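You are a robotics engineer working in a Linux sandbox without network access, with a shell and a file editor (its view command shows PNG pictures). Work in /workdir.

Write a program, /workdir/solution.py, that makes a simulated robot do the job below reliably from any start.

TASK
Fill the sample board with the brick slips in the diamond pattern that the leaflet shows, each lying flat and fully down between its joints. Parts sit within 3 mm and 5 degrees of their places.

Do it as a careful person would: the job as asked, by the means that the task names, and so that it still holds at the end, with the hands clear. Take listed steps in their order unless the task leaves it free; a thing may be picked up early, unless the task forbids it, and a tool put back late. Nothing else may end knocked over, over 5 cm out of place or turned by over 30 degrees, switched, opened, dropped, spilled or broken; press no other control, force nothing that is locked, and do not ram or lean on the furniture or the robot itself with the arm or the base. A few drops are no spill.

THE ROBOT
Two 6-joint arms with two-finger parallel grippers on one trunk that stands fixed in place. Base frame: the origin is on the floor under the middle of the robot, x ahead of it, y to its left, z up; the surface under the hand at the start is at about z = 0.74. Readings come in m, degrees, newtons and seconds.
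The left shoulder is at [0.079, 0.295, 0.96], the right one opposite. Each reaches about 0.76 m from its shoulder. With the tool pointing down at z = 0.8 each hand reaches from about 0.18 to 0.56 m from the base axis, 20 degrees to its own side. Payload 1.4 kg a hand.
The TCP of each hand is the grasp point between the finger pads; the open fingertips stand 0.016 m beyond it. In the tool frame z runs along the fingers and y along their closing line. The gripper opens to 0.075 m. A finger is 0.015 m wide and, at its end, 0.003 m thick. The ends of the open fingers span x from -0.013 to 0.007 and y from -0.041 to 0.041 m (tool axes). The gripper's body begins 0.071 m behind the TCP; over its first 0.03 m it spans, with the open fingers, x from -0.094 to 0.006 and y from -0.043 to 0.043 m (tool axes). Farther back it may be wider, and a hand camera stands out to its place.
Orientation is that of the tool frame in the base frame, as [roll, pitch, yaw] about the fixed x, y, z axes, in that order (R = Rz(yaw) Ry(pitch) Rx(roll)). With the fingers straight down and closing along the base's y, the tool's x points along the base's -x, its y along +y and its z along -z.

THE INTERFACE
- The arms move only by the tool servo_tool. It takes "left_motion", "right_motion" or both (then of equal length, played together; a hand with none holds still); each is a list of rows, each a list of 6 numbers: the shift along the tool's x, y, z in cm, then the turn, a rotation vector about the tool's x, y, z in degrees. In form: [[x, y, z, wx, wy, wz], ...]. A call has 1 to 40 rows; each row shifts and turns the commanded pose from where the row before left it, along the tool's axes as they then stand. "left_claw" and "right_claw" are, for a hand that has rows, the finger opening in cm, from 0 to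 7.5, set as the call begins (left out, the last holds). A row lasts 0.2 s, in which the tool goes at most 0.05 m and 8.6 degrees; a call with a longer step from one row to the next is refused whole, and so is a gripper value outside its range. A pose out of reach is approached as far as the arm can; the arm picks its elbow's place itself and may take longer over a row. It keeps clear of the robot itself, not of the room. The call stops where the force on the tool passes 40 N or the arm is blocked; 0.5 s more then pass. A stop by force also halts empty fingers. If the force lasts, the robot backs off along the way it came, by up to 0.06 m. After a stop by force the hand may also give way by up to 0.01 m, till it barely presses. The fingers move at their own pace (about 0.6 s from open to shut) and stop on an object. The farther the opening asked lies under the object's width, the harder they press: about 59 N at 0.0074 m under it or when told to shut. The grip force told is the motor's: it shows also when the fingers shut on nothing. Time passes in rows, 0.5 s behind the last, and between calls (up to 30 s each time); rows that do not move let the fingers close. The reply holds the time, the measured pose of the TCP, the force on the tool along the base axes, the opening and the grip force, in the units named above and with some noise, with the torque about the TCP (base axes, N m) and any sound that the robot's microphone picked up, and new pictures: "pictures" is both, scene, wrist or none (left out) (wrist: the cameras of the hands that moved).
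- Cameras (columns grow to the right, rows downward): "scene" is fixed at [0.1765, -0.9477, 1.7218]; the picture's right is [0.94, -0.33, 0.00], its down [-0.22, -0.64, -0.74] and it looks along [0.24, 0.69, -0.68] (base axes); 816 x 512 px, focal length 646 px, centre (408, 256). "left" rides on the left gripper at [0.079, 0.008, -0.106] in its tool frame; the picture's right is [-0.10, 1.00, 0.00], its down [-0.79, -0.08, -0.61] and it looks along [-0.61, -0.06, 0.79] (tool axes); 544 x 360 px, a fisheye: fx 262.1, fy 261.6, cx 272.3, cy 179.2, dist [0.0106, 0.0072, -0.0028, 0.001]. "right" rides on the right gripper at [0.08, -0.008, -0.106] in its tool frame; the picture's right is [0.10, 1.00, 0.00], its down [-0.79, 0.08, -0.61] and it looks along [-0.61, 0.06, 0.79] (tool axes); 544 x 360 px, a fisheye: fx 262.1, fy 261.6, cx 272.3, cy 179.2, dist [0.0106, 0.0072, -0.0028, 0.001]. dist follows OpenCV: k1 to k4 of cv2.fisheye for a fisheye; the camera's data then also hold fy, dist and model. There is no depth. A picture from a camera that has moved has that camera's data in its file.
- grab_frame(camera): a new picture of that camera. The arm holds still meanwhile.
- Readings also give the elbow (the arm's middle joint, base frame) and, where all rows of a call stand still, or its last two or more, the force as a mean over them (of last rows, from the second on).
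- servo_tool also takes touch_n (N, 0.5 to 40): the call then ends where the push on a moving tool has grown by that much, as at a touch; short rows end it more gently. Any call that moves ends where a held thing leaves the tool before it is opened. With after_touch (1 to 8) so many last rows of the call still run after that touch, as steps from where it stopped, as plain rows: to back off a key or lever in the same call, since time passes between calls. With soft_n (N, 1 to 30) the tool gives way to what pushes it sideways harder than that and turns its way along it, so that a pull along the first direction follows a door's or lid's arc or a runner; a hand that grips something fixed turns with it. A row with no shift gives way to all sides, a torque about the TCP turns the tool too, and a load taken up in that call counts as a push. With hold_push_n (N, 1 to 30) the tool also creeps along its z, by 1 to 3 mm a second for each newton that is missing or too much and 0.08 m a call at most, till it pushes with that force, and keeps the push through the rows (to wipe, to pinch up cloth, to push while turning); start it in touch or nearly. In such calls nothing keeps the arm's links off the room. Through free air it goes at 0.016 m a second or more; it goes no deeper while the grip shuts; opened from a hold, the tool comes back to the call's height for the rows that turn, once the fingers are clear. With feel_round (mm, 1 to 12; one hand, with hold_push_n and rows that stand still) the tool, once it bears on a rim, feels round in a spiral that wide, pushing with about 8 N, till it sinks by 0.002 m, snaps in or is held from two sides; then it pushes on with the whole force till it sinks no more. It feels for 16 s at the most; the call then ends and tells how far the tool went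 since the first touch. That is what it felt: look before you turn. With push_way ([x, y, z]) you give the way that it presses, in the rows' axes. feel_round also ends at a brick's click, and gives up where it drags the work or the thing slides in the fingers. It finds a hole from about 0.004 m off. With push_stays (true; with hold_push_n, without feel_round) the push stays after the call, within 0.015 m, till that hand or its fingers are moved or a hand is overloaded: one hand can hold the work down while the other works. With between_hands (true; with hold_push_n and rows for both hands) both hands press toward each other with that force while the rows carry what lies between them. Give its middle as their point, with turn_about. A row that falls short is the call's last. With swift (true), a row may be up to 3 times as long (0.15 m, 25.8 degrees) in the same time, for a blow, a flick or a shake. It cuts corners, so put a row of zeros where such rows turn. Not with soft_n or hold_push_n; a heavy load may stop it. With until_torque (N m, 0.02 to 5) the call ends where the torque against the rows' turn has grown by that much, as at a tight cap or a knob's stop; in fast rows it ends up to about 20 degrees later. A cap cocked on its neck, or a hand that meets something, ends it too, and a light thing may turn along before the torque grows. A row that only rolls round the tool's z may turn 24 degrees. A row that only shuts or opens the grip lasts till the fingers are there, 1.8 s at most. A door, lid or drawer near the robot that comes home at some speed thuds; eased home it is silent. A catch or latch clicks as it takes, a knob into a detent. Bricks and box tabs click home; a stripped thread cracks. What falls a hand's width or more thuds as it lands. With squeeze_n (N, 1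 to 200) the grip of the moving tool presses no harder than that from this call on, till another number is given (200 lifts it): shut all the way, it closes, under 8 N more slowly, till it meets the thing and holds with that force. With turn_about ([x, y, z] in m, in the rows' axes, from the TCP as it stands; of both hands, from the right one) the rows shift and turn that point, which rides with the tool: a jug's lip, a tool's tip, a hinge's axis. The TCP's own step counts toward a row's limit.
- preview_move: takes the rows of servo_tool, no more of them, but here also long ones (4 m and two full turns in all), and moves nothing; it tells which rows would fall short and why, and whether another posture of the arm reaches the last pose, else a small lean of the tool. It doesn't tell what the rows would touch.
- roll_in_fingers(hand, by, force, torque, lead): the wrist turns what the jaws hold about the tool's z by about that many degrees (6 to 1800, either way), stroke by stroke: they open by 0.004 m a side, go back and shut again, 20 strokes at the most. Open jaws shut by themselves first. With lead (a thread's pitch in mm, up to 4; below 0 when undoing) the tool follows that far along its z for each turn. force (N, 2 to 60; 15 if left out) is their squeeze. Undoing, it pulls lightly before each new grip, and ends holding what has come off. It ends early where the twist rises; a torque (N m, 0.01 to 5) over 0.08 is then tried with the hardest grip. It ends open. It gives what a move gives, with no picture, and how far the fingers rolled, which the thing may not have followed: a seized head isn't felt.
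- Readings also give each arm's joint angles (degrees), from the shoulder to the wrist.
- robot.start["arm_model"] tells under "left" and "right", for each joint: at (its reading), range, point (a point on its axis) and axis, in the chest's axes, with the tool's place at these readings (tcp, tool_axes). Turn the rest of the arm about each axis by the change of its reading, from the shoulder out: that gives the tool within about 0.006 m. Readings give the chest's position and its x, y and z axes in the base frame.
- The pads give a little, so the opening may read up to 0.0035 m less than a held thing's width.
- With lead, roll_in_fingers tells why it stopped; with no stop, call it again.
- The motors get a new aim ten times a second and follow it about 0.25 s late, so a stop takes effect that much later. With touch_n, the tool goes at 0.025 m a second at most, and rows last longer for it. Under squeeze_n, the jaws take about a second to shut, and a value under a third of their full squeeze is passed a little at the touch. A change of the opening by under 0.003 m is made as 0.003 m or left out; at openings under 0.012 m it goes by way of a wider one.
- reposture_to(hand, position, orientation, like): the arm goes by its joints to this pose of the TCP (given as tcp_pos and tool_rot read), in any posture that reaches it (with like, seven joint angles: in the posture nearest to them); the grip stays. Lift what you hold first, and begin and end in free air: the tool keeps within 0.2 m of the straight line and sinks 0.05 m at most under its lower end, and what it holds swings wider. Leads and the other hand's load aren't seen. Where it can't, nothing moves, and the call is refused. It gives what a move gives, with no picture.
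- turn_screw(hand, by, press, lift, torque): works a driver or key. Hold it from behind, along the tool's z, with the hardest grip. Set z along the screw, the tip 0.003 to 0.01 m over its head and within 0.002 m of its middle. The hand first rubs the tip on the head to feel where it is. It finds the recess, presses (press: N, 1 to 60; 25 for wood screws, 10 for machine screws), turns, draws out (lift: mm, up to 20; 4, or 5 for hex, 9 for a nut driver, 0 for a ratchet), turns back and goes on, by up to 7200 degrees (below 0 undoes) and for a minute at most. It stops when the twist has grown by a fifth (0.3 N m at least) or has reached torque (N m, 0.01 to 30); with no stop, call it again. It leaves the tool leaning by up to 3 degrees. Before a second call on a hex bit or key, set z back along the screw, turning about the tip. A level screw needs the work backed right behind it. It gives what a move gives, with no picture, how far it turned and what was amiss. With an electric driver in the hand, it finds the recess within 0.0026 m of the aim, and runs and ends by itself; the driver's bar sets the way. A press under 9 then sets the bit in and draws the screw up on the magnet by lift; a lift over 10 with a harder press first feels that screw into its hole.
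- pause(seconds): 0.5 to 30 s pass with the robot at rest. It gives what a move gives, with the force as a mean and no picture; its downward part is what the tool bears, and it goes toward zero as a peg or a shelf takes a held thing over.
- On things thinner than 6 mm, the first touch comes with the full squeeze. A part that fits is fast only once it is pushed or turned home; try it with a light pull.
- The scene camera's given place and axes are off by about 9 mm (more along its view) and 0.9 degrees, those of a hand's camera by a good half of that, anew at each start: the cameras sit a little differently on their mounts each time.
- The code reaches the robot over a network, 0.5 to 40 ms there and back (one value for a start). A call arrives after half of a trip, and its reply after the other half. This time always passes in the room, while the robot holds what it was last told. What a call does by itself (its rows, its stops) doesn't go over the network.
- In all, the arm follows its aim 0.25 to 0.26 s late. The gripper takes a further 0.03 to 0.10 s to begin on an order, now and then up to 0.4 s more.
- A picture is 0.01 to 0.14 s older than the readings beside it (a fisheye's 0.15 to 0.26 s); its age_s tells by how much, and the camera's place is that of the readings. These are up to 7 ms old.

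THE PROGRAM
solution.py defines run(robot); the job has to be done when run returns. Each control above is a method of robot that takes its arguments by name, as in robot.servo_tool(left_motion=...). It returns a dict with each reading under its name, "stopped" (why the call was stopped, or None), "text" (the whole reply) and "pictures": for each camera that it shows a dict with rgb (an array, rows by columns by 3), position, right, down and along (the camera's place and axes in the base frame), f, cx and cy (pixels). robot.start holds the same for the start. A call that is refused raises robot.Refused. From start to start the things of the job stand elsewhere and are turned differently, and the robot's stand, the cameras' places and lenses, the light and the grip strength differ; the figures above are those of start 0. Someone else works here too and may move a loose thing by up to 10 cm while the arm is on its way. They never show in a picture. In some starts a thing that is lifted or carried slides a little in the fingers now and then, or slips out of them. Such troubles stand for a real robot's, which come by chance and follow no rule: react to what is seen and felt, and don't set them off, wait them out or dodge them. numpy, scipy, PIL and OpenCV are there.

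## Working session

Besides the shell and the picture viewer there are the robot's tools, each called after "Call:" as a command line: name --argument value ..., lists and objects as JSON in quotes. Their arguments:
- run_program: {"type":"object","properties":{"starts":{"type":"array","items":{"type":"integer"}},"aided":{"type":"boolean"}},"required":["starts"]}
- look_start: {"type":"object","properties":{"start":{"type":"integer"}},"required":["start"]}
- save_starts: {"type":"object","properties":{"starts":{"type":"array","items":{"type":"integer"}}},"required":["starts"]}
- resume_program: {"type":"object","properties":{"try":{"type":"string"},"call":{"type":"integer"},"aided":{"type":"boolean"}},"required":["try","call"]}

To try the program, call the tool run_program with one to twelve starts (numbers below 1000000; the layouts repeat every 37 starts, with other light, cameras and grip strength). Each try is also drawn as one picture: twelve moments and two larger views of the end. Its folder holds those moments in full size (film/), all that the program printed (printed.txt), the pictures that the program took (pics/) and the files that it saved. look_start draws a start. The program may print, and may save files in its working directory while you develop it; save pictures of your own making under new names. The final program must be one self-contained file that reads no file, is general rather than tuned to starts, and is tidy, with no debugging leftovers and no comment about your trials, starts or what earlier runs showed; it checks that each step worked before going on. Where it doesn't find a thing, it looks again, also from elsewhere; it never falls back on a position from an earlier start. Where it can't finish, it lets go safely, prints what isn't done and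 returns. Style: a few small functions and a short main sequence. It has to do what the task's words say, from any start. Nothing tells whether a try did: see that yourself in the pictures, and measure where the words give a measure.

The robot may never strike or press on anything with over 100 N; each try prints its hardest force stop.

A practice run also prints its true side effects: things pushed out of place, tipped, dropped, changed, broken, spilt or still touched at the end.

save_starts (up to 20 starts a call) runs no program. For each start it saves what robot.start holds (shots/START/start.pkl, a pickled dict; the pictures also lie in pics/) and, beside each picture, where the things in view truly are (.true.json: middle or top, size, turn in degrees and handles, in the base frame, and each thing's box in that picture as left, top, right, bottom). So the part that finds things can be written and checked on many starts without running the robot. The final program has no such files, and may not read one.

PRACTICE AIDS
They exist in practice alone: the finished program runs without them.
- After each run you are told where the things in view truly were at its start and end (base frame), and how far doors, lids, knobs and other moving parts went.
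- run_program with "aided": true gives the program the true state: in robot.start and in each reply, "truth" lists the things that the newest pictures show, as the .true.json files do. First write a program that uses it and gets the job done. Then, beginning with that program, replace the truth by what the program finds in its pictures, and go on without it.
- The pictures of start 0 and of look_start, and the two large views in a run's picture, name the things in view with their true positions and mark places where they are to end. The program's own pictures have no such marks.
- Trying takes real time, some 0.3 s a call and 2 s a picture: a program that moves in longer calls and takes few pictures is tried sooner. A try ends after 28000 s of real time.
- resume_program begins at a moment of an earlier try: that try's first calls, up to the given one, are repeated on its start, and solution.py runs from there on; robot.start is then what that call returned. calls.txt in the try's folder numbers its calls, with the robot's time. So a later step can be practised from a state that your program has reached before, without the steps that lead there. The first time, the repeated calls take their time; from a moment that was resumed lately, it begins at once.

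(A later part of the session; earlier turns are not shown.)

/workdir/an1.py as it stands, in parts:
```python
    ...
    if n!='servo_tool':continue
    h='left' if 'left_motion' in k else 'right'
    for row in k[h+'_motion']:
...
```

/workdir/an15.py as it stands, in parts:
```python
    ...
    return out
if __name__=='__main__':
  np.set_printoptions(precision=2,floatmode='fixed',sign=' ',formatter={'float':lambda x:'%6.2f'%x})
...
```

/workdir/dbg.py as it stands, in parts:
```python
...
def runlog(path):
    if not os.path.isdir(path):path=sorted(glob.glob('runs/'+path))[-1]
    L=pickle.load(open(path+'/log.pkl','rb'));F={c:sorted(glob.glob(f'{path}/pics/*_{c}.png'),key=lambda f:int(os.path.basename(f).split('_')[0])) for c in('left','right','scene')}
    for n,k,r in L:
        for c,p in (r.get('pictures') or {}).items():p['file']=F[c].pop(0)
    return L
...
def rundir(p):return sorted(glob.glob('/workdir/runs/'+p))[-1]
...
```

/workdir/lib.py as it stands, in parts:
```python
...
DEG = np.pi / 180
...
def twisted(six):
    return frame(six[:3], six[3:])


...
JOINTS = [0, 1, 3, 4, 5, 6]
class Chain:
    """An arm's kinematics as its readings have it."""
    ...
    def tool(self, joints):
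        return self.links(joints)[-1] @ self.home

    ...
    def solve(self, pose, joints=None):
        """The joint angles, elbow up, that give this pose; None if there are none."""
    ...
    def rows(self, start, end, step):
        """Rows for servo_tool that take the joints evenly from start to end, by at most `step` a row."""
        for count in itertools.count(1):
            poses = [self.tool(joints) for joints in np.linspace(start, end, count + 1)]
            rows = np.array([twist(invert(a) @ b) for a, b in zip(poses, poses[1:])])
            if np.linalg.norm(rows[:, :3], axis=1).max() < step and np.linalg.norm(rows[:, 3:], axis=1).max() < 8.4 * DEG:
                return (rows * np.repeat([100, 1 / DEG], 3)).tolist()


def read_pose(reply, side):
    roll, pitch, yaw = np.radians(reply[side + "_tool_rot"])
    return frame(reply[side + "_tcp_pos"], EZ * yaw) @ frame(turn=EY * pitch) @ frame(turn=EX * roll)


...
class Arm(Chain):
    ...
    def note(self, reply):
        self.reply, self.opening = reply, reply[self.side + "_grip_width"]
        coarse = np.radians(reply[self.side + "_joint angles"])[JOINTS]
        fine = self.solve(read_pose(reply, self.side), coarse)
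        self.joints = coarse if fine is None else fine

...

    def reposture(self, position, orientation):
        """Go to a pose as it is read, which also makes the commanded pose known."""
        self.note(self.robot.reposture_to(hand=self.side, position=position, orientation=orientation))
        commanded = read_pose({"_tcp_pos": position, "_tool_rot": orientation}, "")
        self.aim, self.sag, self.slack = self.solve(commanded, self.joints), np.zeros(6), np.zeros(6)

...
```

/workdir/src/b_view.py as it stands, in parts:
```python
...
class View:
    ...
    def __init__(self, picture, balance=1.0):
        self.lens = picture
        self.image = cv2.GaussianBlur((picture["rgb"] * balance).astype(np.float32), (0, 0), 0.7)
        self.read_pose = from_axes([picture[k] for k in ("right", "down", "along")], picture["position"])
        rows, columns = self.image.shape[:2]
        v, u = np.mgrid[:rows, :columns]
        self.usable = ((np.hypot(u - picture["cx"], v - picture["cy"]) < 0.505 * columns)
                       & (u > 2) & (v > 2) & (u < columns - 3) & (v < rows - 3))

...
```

```bash
cd /workdir && cat src/h_job.py; cat exp/rec.py; cat dbg.py; cat ev.py; cat ed.py
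```

```text
# ---------------------------------------------------------------- the job

HOVER = 0.05
PARK = (0.3, 0.43, 0.92)


class Job:
    """What is known of the board and the slips, and the skills that change it."""

    def __init__(self, robot):
        self.arms = [Arm(robot, side) for side in ("left", "right")]
        self.pockets = sorted(leaflet_pockets(), key=lambda pocket: (pocket.course, abs(pocket.middle[1])))
        self.loose, self.fresh, self.working = [], [], None

    def slips(self):
        return self.loose + seated(self.pockets)

    def headroom(self):
        """The height at which things pass safely over all slips."""
        return max([0.01] + [face_points(slip, 0)[:, 2].max() for slip in self.loose]) + 0.018

    def use(self, arm):
        """Take the other arm out of this one's way."""
        other, self.working = self.working, arm
        if other not in (None, arm):
            park = invert(other.board()) @ downward(np.multiply(PARK, (1, other.sign, 1)), other.sign * 100)
            other.travel([park], self.headroom() + 0.02)
            self.fresh = []

    def visit(self, arm, hand, opening=0.075):
        """Bring an empty hand to a pose and take a picture there."""
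        self.use(arm)
        if not arm.travel([hand], self.headroom() + 0.01, look=True, claw=opening):
            arm.look()

    def track(self, arm, view):
        """Correct the arm's errors by the board in its picture; tells whether that was seen well."""
        fit = fit_board(view, invert(arm.camera()), arm.board_doubt(), self.pockets, self.loose)
        trace("board", support(fit), len(fit.found), m6(arm.camera() @ fit.pose))
        good = support(fit) > 0.62 and fit.found.sum() > 50
        if good:
            arm.learn(fit)
        return good

    def scan(self, arm, strays=False):
        """Bring the list of loose slips up to date by the arm's newest picture."""
        view = arm.view()
        self.track(arm, view)
        camera = arm.camera()
        strays = strays or any(on_board(slip) for slip in self.loose)
        self.fresh = find_slips(view, camera, seated(self.pockets), strays)
        colours = colour_maps(view)
        self.loose = self.fresh + [slip for slip in self.loose if not any(overlap(slip, new) for new in self.fresh)
                                   and colour_share(view, colours, camera, slip) > -0.2]
        trace("scan", [(s.kind, *m6(s.pose).round().astype(int).tolist()) for s in self.fresh], len(self.loose))

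    def find_board(self, arm):
        """Find the board, and learn the arm's errors by seeing it from several sides."""
        for place in ((-0.02, 0.04, 0.16), (0.06, 0.0, 0.19), (-0.08, 0.1, 0.19)):
            self.visit(arm, downward(np.multiply(place, (1, arm.sign, 1)), arm.sign * 90))
            fingers_seen = arm.fit_fingers(View(arm.reply["pictures"][arm.side]))
            view = arm.view()
            fits = [fit_board(view, guess, doubt_of(6, 2.5), self.pockets, [])
                    for guess in board_guesses(view, arm.camera(), self.pockets)]
            fit = max(fits, key=lambda fit: fit.found.sum())
            trace("first", fingers_seen, support(fit), len(fit.found))
            if fingers_seen and support(fit) > 0.75 and fit.found.sum() > 150:
                arm.learn(fit)
                arm.balance = white_balance(view, arm.camera(), self.pockets)
                break
        else:
            return False
        for place, yaw in (((-0.04, 0.03, 0.1), 180), ((0, 0.16, 0.1), 100)):
            self.visit(arm, downward(np.multiply(place, (1, arm.sign, 1)), arm.sign * yaw))
            self.track(arm, arm.view())
        return True

    def gaze(self, arm, point, strays=False):
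        """Look for slips round a point, if the arm can get a view of it."""
        _, hand = best_gaze(arm, np.array(point))
        if hand is not None:
            self.visit(arm, hand)
            self.scan(arm, strays)

    def survey(self, arm, spots):
        for x, y in spots:
            self.gaze(arm, (x, arm.sign * y, TABLE), strays=y < 0.25)

    def choose(self, pocket):
        """The next move toward filling a pocket, or None."""
        slips, choices = self.slips(), []
        for slip in self.loose:
            if slip.kind == pocket.kind:
                sighted = any(slip is new for new in self.fresh)
                choices.append((-2 * slip.pose[0, 3] - 3 * on_board(slip) - 0.3 * sighted, slip))
        if not choices:
            return None
        for _, slip in choices:
            way = (pocket.middle - slip.pose[:3, 3]) * (1, 1, 0)
            if np.linalg.norm(way) < 0.012 and abs(slip.pose[1, 0]) > np.cos(6 * DEG) and pocket.slides < 3:
                cost, move = cheapest([best_slide(arm, slip, way) for arm in self.arms_by_turn()])
                if cost < np.inf:
                    return move
        best = cheapest([best_carry(arm, choices, pocket.seat, slips) for arm in self.arms_by_turn()])
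        for extra, target in ((2.5, pocket.seat), (4, LABEL)):
            for arm in self.arms if extra < best[0] else ():
                off_label = [choice for choice in choices if np.linalg.norm(choice[1].pose[:2, 3]) > 0.02]
                if target is LABEL and off_label:
                    cost, move = best_carry(arm, off_label, LABEL, slips)
                    best = cheapest([best, (extra + cost, move)])
                reach = min(cost + best_setting(arm, held, target)[0] for cost, held in grips(pocket.kind)[:10])
                for _, slip in off_label:
                    if extra + reach < best[0] and arm.sign * slip.pose[1, 3] > 0:
                        cost, move = best_fetch(arm, slip, slips)
                        best = cheapest([best, (extra + reach + cost + 2 * (target is LABEL), move)])
        trace("CHOSE", pocket.kind, pocket.course, best[0], best[1] and (type(best[1]).__name__, best[1].arm.side, m6(best[1].slip.pose)))
        return best[1] if best[0] < np.inf else None

    def arms_by_turn(self):
        return sorted(self.arms, key=lambda arm: arm is not self.working)

    def sighted(self, move):
        """Whether the move's slip has just been seen from about where the move begins."""
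        away = twist(invert(move.arm.hand()) @ shifted(move.hand, EZ * HOVER))
        return (move.arm is self.working and any(move.slip is slip for slip in self.fresh)
                and np.linalg.norm(away[:3]) < 0.03 and np.linalg.norm(away[3:]) < 30 * DEG)

    def take_off_list(self, slip):
        self.loose, self.fresh = [other for other in self.loose if other is not slip], []

    def rise(self, arm, look=False):
        """Lift the hand straight up from where it is."""
        if not arm.go(shifted(arm.hand(), EZ * 0.015), shifted(arm.hand(), EZ * HOVER), look=look) and look:
            arm.look()

    def regard(self, arm, held):
        """How the slip lies in the hand by the newest picture, or None if it is gone; also tracks the board."""
        view = arm.view()
        if abs(arm.opening - span(held)) > 0.004:
            return None
        camera = arm.camera()
        guess = Slip(held.kind, arm.hand() @ held.pose)
        turn = np.kron(np.eye(2), held.pose[:3, :3])
        fits = [fit_slip(view, camera, guess, turn.T @ doubt_of(*spread) @ turn)
                for spread in (((3, 1.5, 2), (2, 3, 1.5)), ((8, 1.5, 5), (2, 12, 1.5)))]
        slip, fit = max(fits, key=lambda pair: support(pair[1]))
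        trace("held", support(fit), len(fit.found), m6(invert(held.pose) @ arm.mount @ fit.pose))
        view.cover([apply(fit.pose, corners(SIZE[held.kind]))])
        self.track(arm, view)
        return Slip(held.kind, arm.mount @ fit.pose) if support(fit) > 0.6 else held

    def pick(self, move):
        """Take the slip and lift it; gives how it lies in the hand, or None."""
        arm = move.arm
        arm.go(shifted(move.hand, EZ * 0.03), claw=move.opening, step=0.02)
        if arm.close_in(move.hand, [0.024, 0.019], 0.002) and arm.go(move.hand, free=False) and arm.miss(move.hand) < 0.004:
            arm.claw(0)
            trace("width", arm.opening, arm.reply[arm.side + "_grip_force"])
            if abs(arm.opening - span(move.held)) < 0.004:
                self.take_off_list(move.slip)
                self.rise(arm, look=True)
                return self.regard(arm, move.held)
            arm.claw(move.opening)
        return None

    def set_down(self, arm, held, target):
        """Lower the held slip onto its target, again if it catches on a joint; tells whether it is still held."""
        _, hand = best_setting(arm, held, target)
        if hand is None:
            return False
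        goal = hand @ held.pose
        trace("setting", m6(invert(target) @ goal), m6(held.pose))
        load = apply(held.pose, corners(SIZE[held.kind]))
        over = shifted(hand, EZ * (self.headroom() - apply(hand, load)[:, 2].min()))
        start = arm.hand()[:3, 3]
        round_laid = start[0] > over[0, 3] and abs(start[1]) > 0.22
        way = [shifted(over, EY * (np.sign(start[1]) * 0.24 - over[1, 3]))] * int(round_laid) + [over]
        if not arm.travel(way, self.headroom(), [load], look=True):
            arm.look()
        for attempt in range(3):
            for heights, within in (([0.026, 0.021, 0.018], 0.003), ([0.015, 0.013], 0.0009)):
                held = self.regard(arm, held)
                if held is None:
                    return False
                hand = goal @ invert(held.pose)
                arm.close_in(hand, heights, within)
                if within > 0.001:
                    arm.look()
            trace("off", m6(invert(goal) @ arm.hand() @ held.pose))
            rest = shifted(hand, EZ * max(0, -apply(hand, hand_points(span(held)))[:, 2].min()))
            arm.go(shifted(rest, -EZ * 0.004), step=0.004, free=False)
            load = apply(held.pose, corners(SIZE[held.kind]))
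            short = (apply(arm.hand(), load) - apply(rest, load))[:, 2].max()
            trace("DOWN", short * 1000, attempt)
            if short < 0.004 or attempt == 2:
                return True
            if not arm.go(shifted(hand, EZ * 0.03), look=True):
                arm.look()

    def carry(self, move, pocket):
        arm = move.arm
        held = self.pick(move)
        done = held is not None and self.set_down(arm, held, move.target)
        if not done and arm.opening > 0.01 and held is not None:
            arm.travel([shifted(move.hand, EZ * HOVER)], self.headroom() + 0.02)
            arm.go(shifted(move.hand, EZ * 0.004), free=False)
        arm.claw(span(move.held) + 0.007)
        self.rise(arm, look=True)
        if done and move.target is pocket.seat:
            self.check(arm, pocket)
        if not pocket.filled:
            self.recover(arm)

    def slide(self, move, pocket):
        """Press on a slip with the shut fingertips and drag it; the soft arm has to be sent well past the goal."""
        arm = move.arm
        arm.go(shifted(move.hand, EZ * 0.02), claw=0, step=0.02)
        if arm.close_in(move.hand, [0.012], 0.002):
            pressed = shifted(move.hand, -EZ * 0.025)
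            beyond = shifted(pressed, move.way + 0.025 * unit(move.way))
            arm.go(pressed, beyond, step=0.005, free=False)
        self.rise(arm)
        self.take_off_list(move.slip)
        self.visit(arm, shifted(move.hand, move.way + EZ * HOVER))
        if np.linalg.norm(move.slip.pose[:2, 3] + move.way[:2] - pocket.middle[:2]) < 0.001:
            pocket.slides += 1
            self.check(arm, pocket)
        if not pocket.filled:
            self.recover(arm)

    def check(self, arm, pocket):
        """Judge by the newest picture whether the right slip lies fully down in a pocket."""
        view, was = arm.view(), pocket.filled
        pocket.filled = True
        self.track(arm, view)
        pocket.filled = False
        camera = arm.camera()
        fits = [fit_slip(view, camera, Slip(pocket.kind, pocket.seat), doubt, seated(self.pockets))
                for doubt in (doubt_of(1.5, 1.5), doubt_of(4, (8, 5, 3)))]
        slip, fit = max(fits, key=lambda pair: support(pair[1]))
        off = twist(invert(pocket.seat) @ slip.pose)
        pocket.filled = (seen_all_round(fit) and np.abs(off[:2]).max() < 0.0028 and off[2] < 0.003
                         and np.abs(off[3:]).max() < 3.2 * DEG)
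        trace("CHECK", pocket.kind, pocket.filled, support(fit), len(fit.found), m6(invert(pocket.seat) @ slip.pose))

    def recover(self, arm):
        """Look round the hand for a slip that has not ended in its pocket."""
        self.gaze(arm, arm.hand()[:3, 3] * (1, 1, 0), strays=True)

    def fill(self, pocket):
        """Make moves till the pocket is filled, looking round whenever none can be made."""
        searched = False
        for _ in range(20):
            move = None if pocket.filled else self.choose(pocket)
            if move is None and (searched or pocket.filled):
                return
            if move is None:
                searched = True
                for arm in self.arms_by_turn():
                    self.survey(arm, itertools.product((-0.1, 0.05, 0.2), (0.08, 0.26, 0.44)))
            elif not self.sighted(move):
                self.visit(move.arm, shifted(move.hand, EZ * HOVER), move.opening)
                self.scan(move.arm)
            elif isinstance(move, Carry):
                self.carry(move, pocket)
            else:
                self.slide(move, pocket)


def run(robot):
    job = Job(robot)
    for arm in job.arms:
        arm.reposture([PARK[0], arm.sign * PARK[1], PARK[2]], [180, 0, arm.sign * 100])
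    for arm in job.arms[::-1]:
        if not job.find_board(arm):
            print("Not done: the sample board was not found.")
            return
        job.survey(arm, ((-0.04, 0.35), (0.14, 0.35)))
    for pocket in job.pockets:
        job.fill(pocket)
    job.use(None)
    for pocket in job.pockets:
        if not pocket.filled:
            print(f"Not done: no {pocket.kind} slip lies at y = {pocket.middle[1]:.3f} m in course {pocket.course + 1}.")

import pickle as _pk
np.set_printoptions(precision=1,suppress=True,linewidth=200,sign=' ')
_T=[];_LOG=[]
def m6(T):
    t=twist(T);return np.r_[t[:3]*1e3,t[3:]/DEG]
def trace(*a):
    _T.append('%3d '%len(_LOG)+' '.join('%.3f'%x if isinstance(x,float) else str(x) for x in a))
class _Rec:
    def __init__(s,r):s._r=r;s.start=r.start;s.Refused=r.Refused;_LOG.append(('start',{},s._slim(r.start)))
    def _slim(s,r):
        r=dict(r);r['pictures']={c:{k:v for k,v in p.items() if k!='rgb'} for c,p in (r.get('pictures') or {}).items()};return r
    def __getattr__(s,n):
        def f(**k):
            try:r=getattr(s._r,n)(**k)
            except s._r.Refused as e:_LOG.append((n,k,{'refused':str(e)}));raise
            _LOG.append((n,k,s._slim(r)));return r
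        return f
_run=run
def run(robot):
    import time;t0=time.process_time()
    try:_run(_Rec(robot))
    finally:
        trace('cpu',time.process_time()-t0)
        _pk.dump(_LOG,open('log.pkl','wb'));open('trace.txt','w').write('\n'.join(_T)+'\n')
_ST=[];_track=Job.track
def _tr(self,arm,view):
    pre=dict(cam0=arm.camera(),doubt=arm.board_doubt())
    ok=_track(self,arm,view);import sys;fr=sys._getframe(1)
    _ST.append(dict(pre,i=len(_LOG),side=arm.side,cam=arm.camera(),mount=arm.mount,opening=arm.opening,balance=arm.balance,filled=[p.filled for p in self.pockets],loose=[tuple(s) for s in self.loose],who=fr.f_code.co_name,ok=ok,board=arm.board(),errors=arm.errors,
       held=tuple(fr.f_locals['held']) if 'held' in fr.f_locals else None,pocket=self.pockets.index(fr.f_locals['pocket']) if 'pocket' in fr.f_locals else None))
    return ok
Job.track=_tr
_run2=run
def run(robot):
    try:_run2(robot)
    finally:_pk.dump(_ST,open('st.pkl','wb'))
import pickle,cv2,numpy as np
from lib import *
np.set_printoptions(precision=2,suppress=True,linewidth=170)
def load(i): return pickle.load(open(f'/workdir/shots/{i}/start.pkl','rb'))
def canvas(view,s=2,gamma=.8):
    im=(255*(view.lens['rgb'][...,::-1]/255.)**gamma).astype(np.uint8)
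    im[cv2.morphologyEx(view.usable.astype(np.uint8),cv2.MORPH_GRADIENT,np.ones((2,2)))>0]=(255,128,0)
    return cv2.resize(im,None,fx=s,fy=s,interpolation=cv2.INTER_CUBIC)
def dots(im,view,fit,s=2,col=(0,255,0)):
    for u,ok in zip((view.project(apply(fit.pose,fit.edges.points))+.5)*s-.5,fit.found):
        cv2.circle(im,(int(round(u[0])),int(round(u[1]))),1,col if ok else(255,0,255),-1)
    return im
def sheet(o,n=2,path='v/a.png'):
    o=list(o)
    while len(o)%n:o.append(o[0]*0)
    cv2.imwrite(path,np.vstack([np.hstack(o[r:r+n]) for r in range(0,len(o),n)]))
def m6(T):
    t=twist(T);return np.r_[t[:3]*1e3,t[3:]/DEG]
COL={'red':(0,255,255),'half':(255,255,0),'yellow':(255,0,0),'grey':(0,255,0)}
def boxes(im,view,camera,slips,s=2):
    for sl in slips:
        P=corners(SIZE[sl.kind])[[1,3,7,5,1]];P=np.vstack([np.linspace(a,b,6) for a,b in zip(P,P[1:])])
        u=(view.project(apply(invert(camera)@sl.pose,P))+.5)*s-.5
        cv2.polylines(im,[np.rint(u*8).astype(np.int32)],False,COL[sl.kind],1,cv2.LINE_AA,3)
    return im
import glob,json,os
def runlog(path):
    if not os.path.isdir(path):path=sorted(glob.glob('runs/'+path))[-1]
    L=pickle.load(open(path+'/log.pkl','rb'));F={c:sorted(glob.glob(f'{path}/pics/*_{c}.png'),key=lambda f:int(os.path.basename(f).split('_')[0])) for c in('left','right','scene')}
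    for n,k,r in L:
        for c,p in (r.get('pictures') or {}).items():p['file']=F[c].pop(0)
    return L
def rgb(p):
    p=dict(p);p['rgb']=cv2.imread(p['file'])[...,::-1].copy();return p
def pics(L,idx,s=1.5,n=2):
    o=[]
    for i in idx:
        for p in L[i-1][2]['pictures'].values():
            im=cv2.resize(cv2.imread(p['file']),None,fx=s,fy=s,interpolation=cv2.INTER_CUBIC);cv2.putText(im,str(i),(5,25),0,.8,(0,255,255),2);o.append(im)
    sheet(o,n)
import lib
lib.trace=lambda *a:None
class _R:
    def __init__(s,st):s.start=st
def full(r):
    r=dict(r);r['pictures']={c:rgb(p) for c,p in r['pictures'].items()};return r
def replay(path):
    L=runlog(path);R=_R(full(L[0][2]));A={s:Arm(R,s) for s in('left','right')};PK=leaflet_pockets();seen=set()
    for i,(n,k,r) in enumerate(L[1:],2):
        for c in (r.get('pictures') or {}):
            if c=='scene':continue
            a=A[c];a.note(full(r))
            if c not in seen:
                a.fit_fingers(View(a.reply['pictures'][c]));v=a.view()
                F=max([fit_board(v,g,doubt_of(6,2.5),PK,[]) for g in board_guesses(v,a.camera(),PK)[:3]],key=lambda f:f.found.sum());a.learn(F);seen.add(c);a.first=True
            else:
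                v=a.view();F=fit_board(v,invert(a.camera()),a.board_doubt(),PK,[]);a.first=False
                if support(F)>.65 and len(F.found)>80:a.learn(F)
            yield i,a,v
lib.m6=m6
def rundir(p):return sorted(glob.glob('/workdir/runs/'+p))[-1]
class Replay:
    class Refused(Exception):pass
    def __init__(s,L):s.L=L;s.i=0;s.start=full(L[0][2])
    def __getattr__(s,n):
        def f(**k):
            s.i+=1;return full(s.L[s.i][2])
        return f
def states(p):
    d=rundir(p);L=runlog(d);S=pickle.load(open(d+'/st.pkl','rb'))
    for s in S:s['reply']=L[s['i']-1][2];s['run']=os.path.basename(d)
    return S
def view_of(s):
    v=View(rgb(s['reply']['pictures'][s['side']]),s['balance']);v.cover([apply(invert(s['mount']),x) for x in hand_solids(s['opening'])]);return v
def pockets_of(s):
    P=sorted(leaflet_pockets(),key=lambda pocket:(pocket.course,abs(pocket.middle[1])))
    for p,f in zip(P,s['filled']):p.filled=f
    return P
KIND={'red brick slip':'red','yellow brick slip':'yellow','grey brick slip':'grey','red half slip':'half'}
def truth(s):
    "true slips in view, in the board frame as the arm had it"
    return [Slip(KIND[t['name']],invert(s['board'])@frame(t['centre'],EZ*t['yaw']*DEG)) for t in s['reply'].get('truth',[]) if t['name'] in KIND]
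from dbg import *
import sys
S=[s for p in sys.argv[1:] for s in states(p)]
V={id(s):view_of(s) for s in S if s['who'] in('check','regard')}
rng=np.random.default_rng(0)
def evalu():
    R={}
    for s in S:
        if s['who']=='check':
            P=pockets_of(s);p=P[s['pocket']];p.filled=False;v=V[id(s)]
            for _ in range(2):
                sl,f=fit_slip(v,s['cam'],Slip(p.kind,p.seat@twisted(rng.normal(size=6)*([.001]*3+[.02]*3))),doubt_of(3,(6,4,2)),seated(P));R.setdefault(('check',p.kind=='grey'),[]).append(np.r_[m6(invert(p.seat)@sl.pose),support(f)])
    groups=[]
    for s in S:
        if s['who']=='regard':
            if not groups or groups[-1][-1]['i']!=prev:groups.append([])
            groups[-1].append(s)
        prev=s['i']
    for g in groups:
        h=Slip(*g[0]['held']);turn=np.kron(np.eye(2),h.pose[:3,:3]);X=[]
        for s in g:
            v=V[id(s)];cam=s['cam']
            sl,f=fit_slip(v,cam,Slip(h.kind,cam@invert(s['mount'])@h.pose),turn.T@doubt_of((6,.5,4),(.6,8,.5))@turn);X.append(np.r_[m6(invert(h.pose)@s['mount']@f.pose),support(f)])
        X=np.array(X);X[:,:6]-=np.median(X[:,:6],0);R.setdefault(('held',h.kind=='grey'),[]).extend(X)
    for k in sorted(R):
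        X=np.array(R[k]);print(k,len(X),'mean',X.mean(0),'sd',X.std(0),'max',abs(X[:,:6]).max(0),X[:,6].min().round(2))
np.set_printoptions(precision=1,linewidth=220)
evalu()
def sub(path,*pairs):
    s=open('/workdir/src/'+path).read()
    for a,b in zip(pairs[::2],pairs[1::2]):
        assert s.count(a)==1,(path,a,s.count(a))
        s=s.replace(a,b)
    open('/workdir/src/'+path,'w').write(s)
```

```bash
cd /workdir && ls runs; sed -n 1,170p runs/010_start3/trace.txt | cut -c1-200
```

```text
002_start1
003_start0
004_start10
004_start17
004_start19
005_start3
006_start19
007_start4
008_start4
009_start3
010_start3
  4 first True 0.974 270
  5 board 0.949 296 [-2.5  2.6  0.4  0.9  0.1  0. ]
  6 board 0.956 227 [ 1.7 -1.9 -0.4  0.  -0.5 -0.4]
  7 board 0.000 0 [-0. -0.  0.  0.  0.  0.]
  7 scan [('red', 180, -261, -15, 0, 0, 83), ('grey', -41, -252, -14, 0, 0, 90), ('half', 180, -406, -13, 0, 0, 173)] 3
  8 board 0.000 1 [ 0. -0.  0.  0.  0.  0.]
  8 scan [('half', 56, -417, -14, 0, 0, 86)] 4
 10 first True 0.967 211
 11 board 0.901 303 [-1.8  0.4 -1.4 -0.5  0.4  0.3]
 12 board 0.917 314 [-2.1  1.9  0.1  0.  -0.6 -0.1]
 13 board 0.919 37 [-2.1  0.8 -1.9  0.4  0.2 -0. ]
 13 scan [('red', -161, 397, -13, 0, 0, 89), ('grey', 198, 256, -14, 1, 0, 111), ('half', 104, 383, -12, 0, 0, 80), ('grey', -40, 277, -14, 0, 0, 92), ('red', 76, 281, -13, 0, 0, 94), ('half', 208, 37
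 14 board 1.000 33 [-2.7  2.6 -2.2  0.3  0.2  0.1]
 14 scan [('yellow', -36, 411, -14, 0, 0, 105), ('half', 208, 380, -14, 0, 0, 121), ('half', 104, 385, -12, 0, 0, 80), ('grey', -40, 279, -14, 0, -1, 92), ('red', 75, 282, -14, 0, 0, 94)] 11
 14 CHOSE yellow 0 -0.044 ('Carry', 'left', array([-36.2, 411.4, -14. ,   0.3,   0. , 104.6]))
 15 board 0.527 93 [-3.4  4.6 -4.8  0.6  0.2  0.3]
 15 scan [('yellow', -37, 412, -14, 0, 0, 105), ('red', -164, 399, -14, 0, 1, 89), ('half', 102, 387, -14, 0, 0, 79), ('grey', -43, 283, -13, 0, 0, 92)] 11
 15 CHOSE yellow 0 -0.043 ('Carry', 'left', array([-36.7, 412.1, -13.9,   0.3,  -0.1, 104.7]))
 16   go [-0.2 -0.7  0.3 -0.2  0.2 -0.4] [-0.1, 0.0, 1.0]
 17   go [ 0.3  0.7 -0.   0.1 -0.1  0. ] [0.0, 0.1, 0.3]
 18   go [ 1.1  0.2 -0.7  0.1 -0.2  0.2] [0.0, -0.2, 0.6]
 19   go [-1.  -0.2 -0.6  0.1  0.   0. ] [0.1, 0.6, 0.9]
 20 width 0.050 57.500
 21   go [-3.2 -2.8 -5.2 -0.4  0.7  0. ] [0.2, 0.2, -3.1]
 21 held 0.887 71 [-1.6  0.2 -0.4  0.6  0.  -0.4]
 21 board 0.532 62 [-4.   4.3 -4.5  0.6  0.3  0.1]
 21 setting [ 0.  0.  0. -0.  0. -0.] [  -0.8   -0.2   14.8 -178.4   -0.5   18.7]
 22 held 0.901 71 [ 0.  -0.1  0.1 -0.1 -0.   0. ]
 22 board 0.762 340 [-0.6 -1.3  0.1 -0.1 -0.3 -0. ]
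 23   go [ 0.7  0.3  3.1 -0.   0.  -0. ] [-0.2, 0.6, -1.1]
 24   go [-0.9  0.3 -0.7  0.1  0.2  0. ] [0.6, 0.6, -1.4]
 25   go [-1.8  1.3 -2.2  0.2  0.2  0. ] [-0.4, -0.4, -0.1]
 26 held 0.958 71 [ 0.   0.   0.  -0.1 -0.1 -0. ]
 26 board 0.692 347 [-0.6 -0.6  0.1 -0.1 -0.  -0.1]
 27   go [ 1.   0.   0.5 -0.1 -0.2 -0.1] [-3.1, 1.8, -2.2]
 28   go [ 0.5 -0.   0.3 -0.1 -0.2  0. ] [-1.1, 1.6, -1.4]
 28 off [-0.1 -0.5 13.3 -0.2  0.1  0. ]
 29   go [ 0.7 -0.3  2.8 -0.1 -0.3  0. ] [1.1, -0.6, 0.0]
 29 DOWN -0.993 0
 31   go [ 2.3 -0.   0.5 -0.2 -0.3 -0. ] [1.1, -1.0, -0.9]
 31 board 0.733 382 [ 1.1  0.6  1.1 -0.1 -0.3  0. ]
 31 CHECK yellow True 0.961 76 [ 1.3 -0.1 -0.9  0.3 -0.8 -0.1]
 31 CHOSE red 0 0.835 ('Carry', 'right', array([ 179.6, -260.8,  -15.1,    0.1,    0.3,   83.4]))
 33 board 0.867 45 [-0.5 -1.7 -2.6 -0.1 -0.6 -0.1]
 33 scan [('red', 179, -260, -18, 0, 0, 83), ('grey', -40, -252, -15, 0, -1, 90)] 10
 33 CHOSE red 0 0.536 ('Carry', 'right', array([ 179. , -260. ,  -18.4,    0.2,   -0. ,   83.4]))
 34   go [ 2.   0.9  0.6  0.1 -0.7 -0. ] [-1.4, -0.1, 0.1]
 35   go [ 1.6 -0.5  1.2 -0.1 -0.2 -0.1] [-1.1, 0.1, 1.0]
 36   go [-2.4 -0.1 -2.   0.2  0.7  0.2] [-0.2, 0.3, 0.5]
 37   go [-1.4  0.3 -2.7  0.1  0.5 -0.2] [1.7, 0.2, -0.9]
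 38   go [ 3.4  0.4  0.9  0.1 -0.7  0.2] [1.1, -0.3, -1.2]
 39   go [-5.3  0.7 -2.3  0.1  1.  -0.1] [1.8, -1.7, -1.2]
 41   go [ 2.1 -0.7  0.1 -0.   0.  -0.1] [0.0, -0.2, -1.0]
 42 board 0.961 77 [-1.3  1.7 -0.3  0.1 -0.5  0.4]
 42 scan [('red', 181, -260, -15, 0, 0, 83), ('grey', -40, -250, -14, 0, 0, 90), ('grey', 52, -281, -14, 0, 0, 87)] 11
 42 CHOSE red 0 0.477 ('Carry', 'right', array([ 181. , -259.6,  -14.7,   -0.3,   -0.2,   82.9]))
 43 board 0.804 51 [-0.4 -3.  -4.6 -0.3  0.1 -0.5]
 43 scan [('red', 178, -264, -18, 0, 0, 83), ('grey', -41, -253, -16, 0, -1, 89)] 11
 43 CHOSE red 0 0.483 ('Carry', 'right', array([ 178.3, -263.6,  -17.8,    0.2,   -0.1,   82.7]))
 44   go [-1.1 -0.1 -1.4  0.   0.3 -0.1] [2.1, 0.0, 0.8]
 45   go [-0.2  0.2 -2.5 -0.  -0.  -0. ] [3.6, -0.1, -0.8]
 46   go [ 1.5 -0.4  3.5  0.1 -0.4 -0.1] [-1.4, -0.4, 1.5]
 47   go [ 0.1 -0.1  0.4  0.  -0.  -0. ] [-1.2, 0.3, -0.1]
 48   go [-1.2  0.2  0.8  0.   0.1  0. ] [0.4, -1.4, 0.7]
 49 width 0.050 58.100
 50   go [ -7.3  -0.3 -14.4  -0.3   2.    0.2] [0.6, 0.0, -3.3]
 50 held 1.000 46 [ 1.1 -0.1 -1.1  0.1  1.  -0.2]
 50 board 0.818 33 [-1.3 -1.7 -2.6 -0.1  0.1 -0.3]
 50 setting [ 0.  0.  0.  0.  0.  0.] [   1.9    0.1   16.6 -175.7   -0.4  -38.9]
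 51 held 1.000 46 [-0.  -0.   0.   0.2  0.1  0. ]
 51 board 0.839 242 [-0.9 -0.8 -2.  -0.3 -0.4 -0.4]
 52   go [ 1.6  0.7  0.5  0.   0.5 -0.1] [0.8, -0.1, -1.2]
 53   go [-0.9 -0.9 -2.3 -0.2 -0.1  0.1] [0.1, 0.4, -1.0]
 54   go [ 1.1 -0.2  1.1  0.  -0.2 -0.2] [-1.3, -1.0, -1.3]
 55 held 1.000 46 [-0.  -0.   0.2  0.1 -0.1  0. ]
 55 board 0.725 247 [-0.1  0.2  0.5  0.   0.6  0.1]
 56   go [-0.9 -0.8 -0.2 -0.2  0.1 -0.1] [-2.4, -0.1, -0.8]
 57   go [-0.2 -0.  -1.3 -0.2  0.2 -0.1] [-2.2, -0.7, -0.9]
 57 off [-0.1  0.2 11.6  0.2  0.2 -0.1]
 58   go [ 0.9 -0.6  3.   0.2 -0.3 -0. ] [-0.2, -0.2, 0.3]
 58 DOWN -0.683 0
 60   go [ 3.4  3.6  5.   1.4 -1.   0.3] [0.4, 0.3, -2.5]
 60 board 0.826 282 [ 0.4 -0.3  0.4 -0.  -0.5 -0. ]
 60 CHECK red True 1.000 66 [ 0.4 -0.3 -2.3  0.  -0.4  0.2]
 60 CHOSE red 0 -0.151 ('Carry', 'left', array([ 75.3, 282.2, -13.8,  -0. ,   0. ,  93.9]))
 62 board 0.750 72 [-2.4  0.7 -3.6  0.5  0.3  0.2]
 62 scan [('red', 78, 279, -14, 0, 0, 94), ('grey', 202, 254, -15, 1, 0, 110), ('yellow', -137, 271, -14, 0, 0, 118), ('grey', -37, 278, -13, -1, -1, 92)] 11
 62 CHOSE red 0 -0.457 ('Carry', 'left', array([ 78.4, 278.7, -14.2,  -0.1,   0.1,  93.9]))
 63   go [ 3.2  0.5  0.9  0.1 -0.6  0.2] [-0.3, 0.0, 1.3]
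 64   go [-1.  -0.3 -0.5  0.   0.1 -0.1] [1.6, 0.5, 0.7]
 65   go [-1.4  0.7 -0.5  0.   0.4  0. ] [-0.5, -0.1, 0.5]
 66   go [ 1.7 -0.8  0.4 -0.1 -0.1 -0.1] [-0.5, 0.2, -0.2]
 67 width 0.050 58.000
 68   go [-2.6 -0.9 -8.2  0.1  1.  -0. ] [-0.6, -0.6, -3.2]
 68 held 1.000 71 [ 0.9  0.2  0.3  0.   0.2  0. ]
 68 board 0.662 65 [ 0.4 -0.8  0.5  0.1  0.   0.1]
 68 setting [ 0.  0.  0.  0.  0. -0.] [   1.9   -0.2   12.7 -180.     0.    -0.3]
 69 held 0.887 71 [ 0.  -0.   0.   0.3 -0.1  0.1]
 69 board 0.802 354 [ 0.2  0.1  0.3  0.2 -0.   0.1]
 70   go [-0.2 -0.2 -0.1 -0.2 -0.   0.1] [0.6, 0.1, -1.2]
 71   go [-1.5  0.7 -1.3  0.4  0.4  0. ] [-1.8, 2.1, -0.7]
 72   go [ 1.7 -0.4 -0.1 -0.3 -0.4  0.1] [1.3, 0.3, -1.0]
 73 held 0.861 72 [ 0.  -0.   0.1  0.2  0.   0. ]
 73 board 0.772 324 [ 0.5 -0.1  0.9  0.  -0.2 -0. ]
 74   go [ 0.8 -0.5  2.   0.  -0.1 -0. ] [0.1, -0.6, -1.9]
 75   go [-0.5  0.1 -0.8  0.   0.  -0. ] [0.4, 0.0, -1.0]
 75 off [ 0.1  0.5 12.2  0.  -0.  -0. ]
 76   go [ 0.4 -0.1  3.2 -0.1 -0.2  0. ] [-0.9, -0.8, -1.7]
 76 DOWN -0.641 0
 78   go [ 0.8  0.7  0.4  0.1 -0.2  0.1] [-1.1, 0.3, -0.7]
 78 board 0.755 433 [ 0.2 -0.   0.2  0.   0.1  0.1]
 78 CHECK red True 0.947 76 [ 0.7 -0.2 -1.5  0.2 -0.7 -0. ]
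 78 CHOSE grey 1 -0.104 ('Carry', 'right', array([  51.9, -280.7,  -14.1,   -0. ,   -0.1,   87.5]))
 80 board 0.000 0 [ 0. -0.  0.  0.  0.  0.]
 80 scan [('grey', -39, -251, -15, 0, -1, 90), ('half', 56, -414, -14, 0, 0, -93)] 10
 80 CHOSE grey 1 -0.222 ('Carry', 'right', array([ -39.1, -251.5,  -15.5,   -0.5,   -1.1,   90.1]))
 81 board 0.667 27 [-0.8 -1.  -2.9  0.1  0.5 -0.3]
 81 scan [('grey', -154, -266, -14, 0, -1, 107), ('grey', -41, -252, -16, 0, 0, 90)] 11
 81 CHOSE grey 1 -0.218 ('Carry', 'right', array([ -41.2, -251.8,  -15.7,    0.1,    0.1,   90. ]))
 82   go [-0.3 -1.4 -0.4 -0.3 -0.1 -0. ] [-0.6, -0.3, 0.4]
 83   go [-1.8  0.4 -0.2  0.1  0.5  0.1] [-0.7, -0.2, 0.6]
 84   go [ 2.1  0.1  0.1  0.1 -0.4  0.1] [-0.3, 0.3, 1.8]
 85   go [-0.5 -0.1 -0.6 -0.1 -0.   0.1] [1.6, 1.3, -1.0]
 86   go [-0.2 -1.2  0.7  0.1 -0.2 -0.2] [-0.1, 0.0, 1.3]
 87 width 0.050 58.000
 88   go [-3.9 -1.6 -2.5 -0.1  0.6 -0.2] [0.0, 0.2, -3.0]
 88 held 0.859 71 [-1.  -0.2 -3.4 -0.   2.6  0.2]
 88 board 0.600 20 [-0.6 -2.4 -2.3 -0.2  0.3 -0.5]
 88 setting [  0.    0.    0.    1.3  13.    0. ] [  0.    0.2  16.4 179.9  -0.3   4. ]
 89 held 0.857 70 [ 0.5  1.1 -0.3  0.8 -1.7 -0.7]
 89 board 0.858 316 [-3.   0.9  0.2  0.   0.4  0.2]
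 90   go [-1.8 -2.5 -7.1 -0.9  0.9  0.4] [2.9, 3.1, -2.0]
 91   go [-0.6 -0.8  1.5  0.2 -0.3 -0.1] [-2.1, -1.2, -1.8]
 92   go [ 3.2  4.2  8.8  1.1 -1.   0.1] [-3.4, -2.4, -2.3]
 93   go [-2.4 -2.6 -4.7 -0.9  0.7 -0. ] [1.6, 2.0, -2.3]
 94   go [ 0.1 -0.4 -5.5 -0.3  0.1 -0. ] [2.5, 2.2, -2.6]
 95 held 0.899 69 [ 0.1 -0.1  0.2  0.6 -0.2 -0.1]
 95 board 0.728 342 [ 2.1 -0.9  1.3  0.3 -0.  -0.2]
 96   go [ 1.1  1.   4.3  0.3 -0.5  0. ] [-1.8, -0.5, -1.8]
 97   go [-0.9 -0.9  0.8  0.1  0.2 -0.2] [-3.2, -1.7, -1.8]
 98   go [ 1.4  2.9  0.8  0.4 -0.6  0.3] [0.6, -0.6, -1.5]
 99   go [-1.9 -2.9 -3.2 -0.4  0.6 -0.2] [-0.6, 0.3, -1.4]
100   go [ 1.6  2.   6.   0.2 -0.2  0.2] [-0.4, -0.3, -1.4]
100 off [-2.   1.7 19.   0.2  0.2  0.2]
101   go [-0.   0.4  2.5  0.5 -0.3 -0.2] [-1.4, -0.5, 1.0]
101 DOWN -1.008 0
103   go [ 0.5 -0.4  0.1 -0.  -0.1 -0.2] [0.5, -0.2, -0.8]
103 board 0.795 371 [-0.   0.2 -0.2  0.  -0.  -0.1]
103 CHECK grey True 0.973 75 [-0.3 -0.5 -2.7 -0.6  1.   0.3]
103 CHOSE grey 1 0.074 ('Carry', 'left', array([-36.8, 277.8, -13.2,  -1. ,  -0.6,  91.9]))
105 board 0.678 59 [-2.   0.  -1.1 -0.1  0.9 -0.2]
105 scan [('grey', -39, 276, -14, 0, -1, 92), ('grey', 194, 255, -11, 0, 0, 111)] 10
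105 CHOSE grey 1 -0.223 ('Carry', 'left', array([-38.6, 276.3, -14.5,   0.3,  -0.5,  92. ]))
106   go [-0.8 -1.5  0.9 -0.1 -0.3  0.4] [-0.3, 0.6, 1.2]
107   go [-2.6  0.8 -0.2  0.2  0.8  0.1] [-1.2, 1.2, 0.1]
108   go [ 3.2 -0.9  2.3 -0.  -0.5 -0.4] [-0.3, -0.3, 0.3]
109   go [-1.1  0.3 -0.9 -0.1 -0.   0.1] [-0.9, -0.7, 0.6]
110   go [ 0.8  0.7  0.9 -0.  -0.  -0. ] [0.3, -0.6, 0.6]
111 width 0.050 57.900
112   go [-2.5  0.4 -2.1 -0.   0.5  0.1] [-0.2, -0.3, -4.1]
112 held 0.972 72 [-0.6  0.3 -3.5  0.7  2.3  0.1]
112 board 0.821 56 [ 0.2  2.1 -1.9  0.3  0.7  0.4]
112 setting [ 0.  0.  0.  0.  0.  0.] [   0.4   -0.3   16.5 -179.2    0.2   -3.7]
113 held 0.662 71 [ 0.6 -0.9  0.3 -1.9 -1.2  0.3]
113 board 0.755 359 [-1.1 -0.3 -0.5 -0.2  0.5 -0.1]
114   go [-0.4  0.1  1.7  0.5 -0.1  0.2] [-3.7, 1.8, -0.6]
115   go [ 1.  -0.1 -0.7  0.2 -0.3  0.3] [0.0, -1.1, -1.3]
116   go [-0.1  0.6 -0.3 -0.2  0.3  0.4] [-0.8, 0.5, -0.9]
117 held 0.761 71 [ 0.1  0.1  0.2 -1.  -0.   0.3]
117 board 0.688 359 [ 0.5  0.7 -0.  -0.2  0.2  0. ]
```

```bash
cd /workdir && cat > an16.py <<'E'
from dbg import *
import sys
def series(p):
    L=runlog(rundir(p));C={s:Chain(L[0][2],s) for s in('left','right')};cmd={};out=[];aim={}
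    for i,(n,k,r) in enumerate(L[1:],2):
        if 'refused' in r:continue
        if n=='reposture_to':
            s=k['hand'];cmd[s]=read_pose({"_tcp_pos":k['position'],"_tool_rot":k['orientation']},"")
        elif n=='servo_tool':
            s='left' if 'left_motion' in k else 'right'
            for row in k[s+'_motion']:cmd[s]=cmd[s]@twisted(np.array(row)*np.repeat([.01,DEG],3))
        else:continue
        q=C[s].solve(read_pose(r,s),np.radians(r[s+'_joint angles'])[JOINTS]);a=C[s].solve(cmd[s],q)
        out.append((i,s,a/DEG,q/DEG,r[s+'_grip_width'],len(k.get(s+'_motion',[]))))
    return out
if __name__=='__main__':
    o=series(sys.argv[1]);lo,hi=int(sys.argv[2]),int(sys.argv[3]);prev={}
    np.set_printoptions(precision=2,suppress=True,linewidth=200,sign=' ',floatmode='fixed')
    for i,s,a,q,w,n in o:
        if s in prev and lo<=i<=hi:print(i,s[0],'%2d'%n,'da',a-prev[s][0],'dq',q-prev[s][1],'lag',a-q)
        prev[s]=(a,q)
E
python an16.py '010*' 33 41; python an16.py '010*' 88 102
```

```text
33 r 30 da [ 16.63  55.52 -44.32 -13.18 -25.48 193.85] dq [ 16.07  53.65 -42.97 -13.19 -25.35 193.30] lag [ 0.11  1.04 -0.75 -0.32 -0.66  0.14]
34 r  4 da [ 0.26  3.01  1.50 -4.07 -0.41  0.29] dq [ 0.35  2.83  1.25 -4.93 -0.52  0.42] lag [ 0.02  1.22 -0.50  0.54 -0.54  0.02]
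35 r  3 da [-0.39  0.84 -0.63 -0.01  0.46 -0.43] dq [-0.12  0.83 -0.38  0.03  0.17 -0.05] lag [-0.25  1.23 -0.75  0.49 -0.25 -0.36]
36 r  3 da [ 0.15  0.58  0.97 -0.75 -0.26 -0.08] dq [-0.03  0.96  0.22 -0.13 -0.19 -0.36] lag [-0.07  0.85 -0.00 -0.13 -0.32 -0.09]
37 r  3 da [ 0.20 -1.38  0.21 -0.62  0.35  0.58] dq [ 0.07 -0.07  0.31 -0.62  0.05  0.49] lag [ 0.07 -0.45 -0.10 -0.13 -0.02 -0.01]
38 r  3 da [-0.03 -0.31 -0.64 -0.00  0.09 -0.52] dq [ 0.02 -0.09 -0.67 -0.28 -0.05 -0.37] lag [ 0.01 -0.67 -0.08  0.15  0.12 -0.15]
39 r  3 da [-0.11 -0.22  1.11  0.58  0.14  0.46] dq [ 0.02 -0.38  1.45  0.52  0.11  0.36] lag [-0.12 -0.52 -0.42  0.22  0.16 -0.06]
40 r  3 da [-0.00  0.00 -0.00  0.00 -0.00 -0.00] dq [-0.08  0.01 -0.32  0.23  0.00 -0.04] lag [-0.04 -0.52 -0.11 -0.01  0.15 -0.02]
41 r  9 da [-0.06 -5.13 -3.34  7.86  0.00 -0.03] dq [-0.06 -4.69 -3.35  8.03  0.00  0.04] lag [-0.04 -0.96 -0.10 -0.19  0.16 -0.09]
88 r  9 da [ -0.15 -10.45  -3.71  12.76  -0.03   0.06] dq [-0.18 -9.18 -2.76 12.54 -0.04  0.02] lag [-0.09 -0.55 -1.12  0.25 -0.17 -0.12]
89 r 34 da [  32.58   52.81  -89.24   39.24    2.83 -148.13] dq [  32.41   52.36  -90.15   39.17    2.14 -147.74] lag [ 0.08 -0.10 -0.21  0.32  0.51 -0.51]
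90 r  4 da [-0.63 -2.66  5.95 -4.01 -1.96 -1.32] dq [-0.36 -0.34  4.69 -2.97 -1.57 -1.71] lag [-0.20 -2.41  1.05 -0.72  0.13 -0.12]
91 r  3 da [ 0.12 -1.05  1.36 -1.64 -0.05  0.70] dq [ 0.01 -2.05  2.91 -2.55 -0.02  0.51] lag [-0.08 -1.42 -0.49  0.19  0.10  0.07]
92 r  3 da [ 0.07  2.16 -1.72  0.68 -0.03 -0.41] dq [ 0.08  0.26 -1.66  0.28 -0.16 -0.10] lag [-0.09  0.49 -0.55  0.59  0.23 -0.24]
93 r  4 da [-0.16  0.90  1.02  0.10  0.47 -0.01] dq [-0.05  1.67  0.27  0.68  0.25  0.03] lag [-0.20 -0.28  0.21  0.01  0.45 -0.28]
94 r  3 da [-0.02 -1.76  0.22 -0.88 -0.46 -0.04] dq [-0.02 -0.07  0.18 -0.96 -0.01 -0.02] lag [-0.20 -1.97  0.25  0.10  0.01 -0.29]
95 r  1 da [ 0.00  0.00 -0.00  0.00  0.00  0.00] dq [-0.00 -0.01 -0.01  0.02  0.00 -0.00] lag [-0.20 -1.96  0.26  0.08  0.01 -0.29]
96 r  3 da [-0.55 -0.14 -1.15  0.87 -0.85 -0.39] dq [-0.47 -0.66 -0.62  0.59 -0.73 -0.36] lag [-0.27 -1.44 -0.27  0.36 -0.11 -0.33]
97 r  4 da [-0.04  1.65  0.80 -0.69 -0.12 -0.04] dq [-0.13  0.36  0.63 -0.34 -0.34  0.06] lag [-0.18 -0.15 -0.10  0.02  0.12 -0.43]
98 r  3 da [ 0.40  0.29 -0.91 -0.04  0.56 -0.10] dq [ 0.28  0.27 -0.59 -0.46  0.33 -0.21] lag [-0.06 -0.13 -0.41  0.43  0.35 -0.31]
99 r  3 da [-0.48  0.02  0.76  0.72 -0.45  0.41] dq [-0.31  0.12  0.87  0.36 -0.18  0.18] lag [-0.24 -0.23 -0.52  0.79  0.08 -0.08]
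100 r  4 da [ 0.42 -1.10 -1.19  0.06  0.37 -0.30] dq [ 0.19 -0.01 -2.25  1.27  0.12 -0.21] lag [ 0.00 -1.33  0.55 -0.43  0.34 -0.18]
101 r  9 da [-0.26  2.05  3.80 -4.31 -0.21  0.39] dq [-0.08  0.22  4.22 -4.65 -0.21  0.32] lag [-0.17  0.50  0.13 -0.08  0.33 -0.11]
102 r  3 da [ 0.00 -0.00  0.00 -0.00  0.00 -0.00] dq [-0.01  0.02 -0.08  0.20  0.00 -0.01] lag [-0.16  0.48  0.21 -0.28  0.33 -0.10]
```

```bash
cd /workdir && cat > an17.py <<'E'
from an16 import *
np.set_printoptions(precision=2,suppress=True,linewidth=200,sign=' ',floatmode='fixed')
D=[]
for p in ['010*','009*']:
    o=series(p);L=runlog(rundir(p));C={s:Chain(L[0][2],s) for s in('left','right')}
    for A,B,Cc in zip(o,o[1:],o[2:]):
        if not(A[1]==B[1]==Cc[1]) or B[5]>5 or Cc[5]>5:continue
        if abs(B[4]-Cc[4])>.002:continue
        c=C[B[1]];T=c.tool(B[3]*DEG);r=np.linalg.norm((T[:3,3]-c.points[0])[:2])
        D.append((r,B[3]-A[3],Cc[3]-B[3],B[2]-B[3],Cc[2]-Cc[3],B[2]-A[2],Cc[2]-B[2],B[4]<.052))
for j in range(6):
    print('joint',j)
    for lo,hi in((0,.33),(.33,.43),(.43,.52),(.52,1)):
        opp=[(d[3][j]*np.sign(d[1][j])+d[4][j]*np.sign(d[2][j]))/2 for d in D if lo<d[0]<=hi and d[1][j]*d[2][j]<0 and min(abs(d[1][j]),abs(d[2][j]))>.12]
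        same=[(d[4][j]-d[3][j])*np.sign(d[2][j]) for d in D if lo<d[0]<=hi and d[1][j]*d[2][j]>0 and min(abs(d[1][j]),abs(d[2][j]))>.12]
        stuck=[abs(d[6][j]) for d in D if lo<d[0]<=hi and abs(d[2][j])<.08]
        f=lambda x:'n=%2d %5.2f sd %.2f'%(len(x),np.mean(x),np.std(x)) if len(x) else 'none'
        print('  r',lo,hi,'F:',f(opp),' same:',f(same),' stuck da max',np.sort(stuck)[-4:])
E
python an17.py
```

```text
joint 0
  r 0 0.33 F: n=15  0.07 sd 0.07  same: n= 7  0.01 sd 0.14  stuck da max [ 0.17  0.28  0.29  0.42]
  r 0.33 0.43 F: n=10  0.08 sd 0.03  same: n= 4 -0.09 sd 0.09  stuck da max [ 0.18  0.19  0.39  0.39]
  r 0.43 0.52 F: n= 9  0.09 sd 0.02  same: n= 2 -0.09 sd 0.01  stuck da max [ 0.16  0.18  0.20  0.22]
  r 0.52 1 F: n= 4  0.08 sd 0.01  same: n= 1 -0.08 sd 0.00  stuck da max [ 0.09  0.11  0.12  0.13]
joint 1
  r 0 0.33 F: n= 1  0.51 sd 0.00  same: n=28 -0.06 sd 0.16  stuck da max [ 0.11  0.14  0.46  0.79]
  r 0.33 0.43 F: n= 3  0.40 sd 0.06  same: n=23 -0.06 sd 0.17  stuck da max [ 0.46  0.49  0.78  1.16]
  r 0.43 0.52 F: n= 4  0.67 sd 0.18  same: n=23 -0.12 sd 0.30  stuck da max [ 1.10  1.10  1.38  1.76]
  r 0.52 1 F: n= 1  0.14 sd 0.00  same: n= 4 -0.27 sd 0.85  stuck da max [ 0.05  0.61  1.11  1.44]
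joint 2
  r 0 0.33 F: n= 5  0.23 sd 0.10  same: n=19 -0.19 sd 0.23  stuck da max [ 0.18  0.22  0.25  1.35]
  r 0.33 0.43 F: n= 9  0.29 sd 0.08  same: n=13 -0.05 sd 0.22  stuck da max [ 0.17  0.24  0.33  0.40]
  r 0.43 0.52 F: n=24  0.12 sd 0.21  same: n=17 -0.29 sd 0.43  stuck da max [ 0.07  0.19  0.32  0.39]
  r 0.52 1 F: n=12 -0.10 sd 0.27  same: n= 2 -0.79 sd 0.49  stuck da max [ 0.00]
joint 3
  r 0 0.33 F: n= 6  0.29 sd 0.12  same: n=26 -0.06 sd 0.38  stuck da max [ 0.01  0.02  0.30  0.33]
  r 0.33 0.43 F: n= 9  0.17 sd 0.17  same: n=25 -0.00 sd 0.26  stuck da max [ 0.00  0.11  0.29  1.05]
  r 0.43 0.52 F: n=10  0.07 sd 0.13  same: n=29 -0.19 sd 0.45  stuck da max [ 0.04  0.09  0.30  0.31]
  r 0.52 1 F: n= 4  0.02 sd 0.11  same: n= 7 -0.11 sd 0.25  stuck da max [ 0.00  0.00  0.03]
joint 4
  r 0 0.33 F: n=11  0.16 sd 0.10  same: n= 6 -0.09 sd 0.12  stuck da max [ 0.27  0.34  0.35  0.65]
  r 0.33 0.43 F: n= 5 -0.02 sd 0.35  same: n= 6 -0.17 sd 0.27  stuck da max [ 0.14  0.35  0.44  1.43]
  r 0.43 0.52 F: n=10  0.11 sd 0.03  same: n= 5 -0.12 sd 0.07  stuck da max [ 0.35  0.35  0.43  0.46]
  r 0.52 1 F: n= 1  0.12 sd 0.00  same: n= 3 -0.14 sd 0.09  stuck da max [ 0.14  0.15  0.29  0.44]
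joint 5
  r 0 0.33 F: n=15  0.10 sd 0.10  same: n= 9 -0.15 sd 0.15  stuck da max [ 0.23  0.37  0.42  0.48]
  r 0.33 0.43 F: n=14  0.11 sd 0.06  same: n= 2 -0.16 sd 0.04  stuck da max [ 0.36  0.38  0.42  0.49]
  r 0.43 0.52 F: n=13  0.07 sd 0.02  same: n= 1 -0.11 sd 0.00  stuck da max [ 0.40  0.43  0.43  0.44]
  r 0.52 1 F: n= 2  0.17 sd 0.05  same: n= 3 -0.18 sd 0.13  stuck da max [ 0.05  0.14  0.16  0.26]
```

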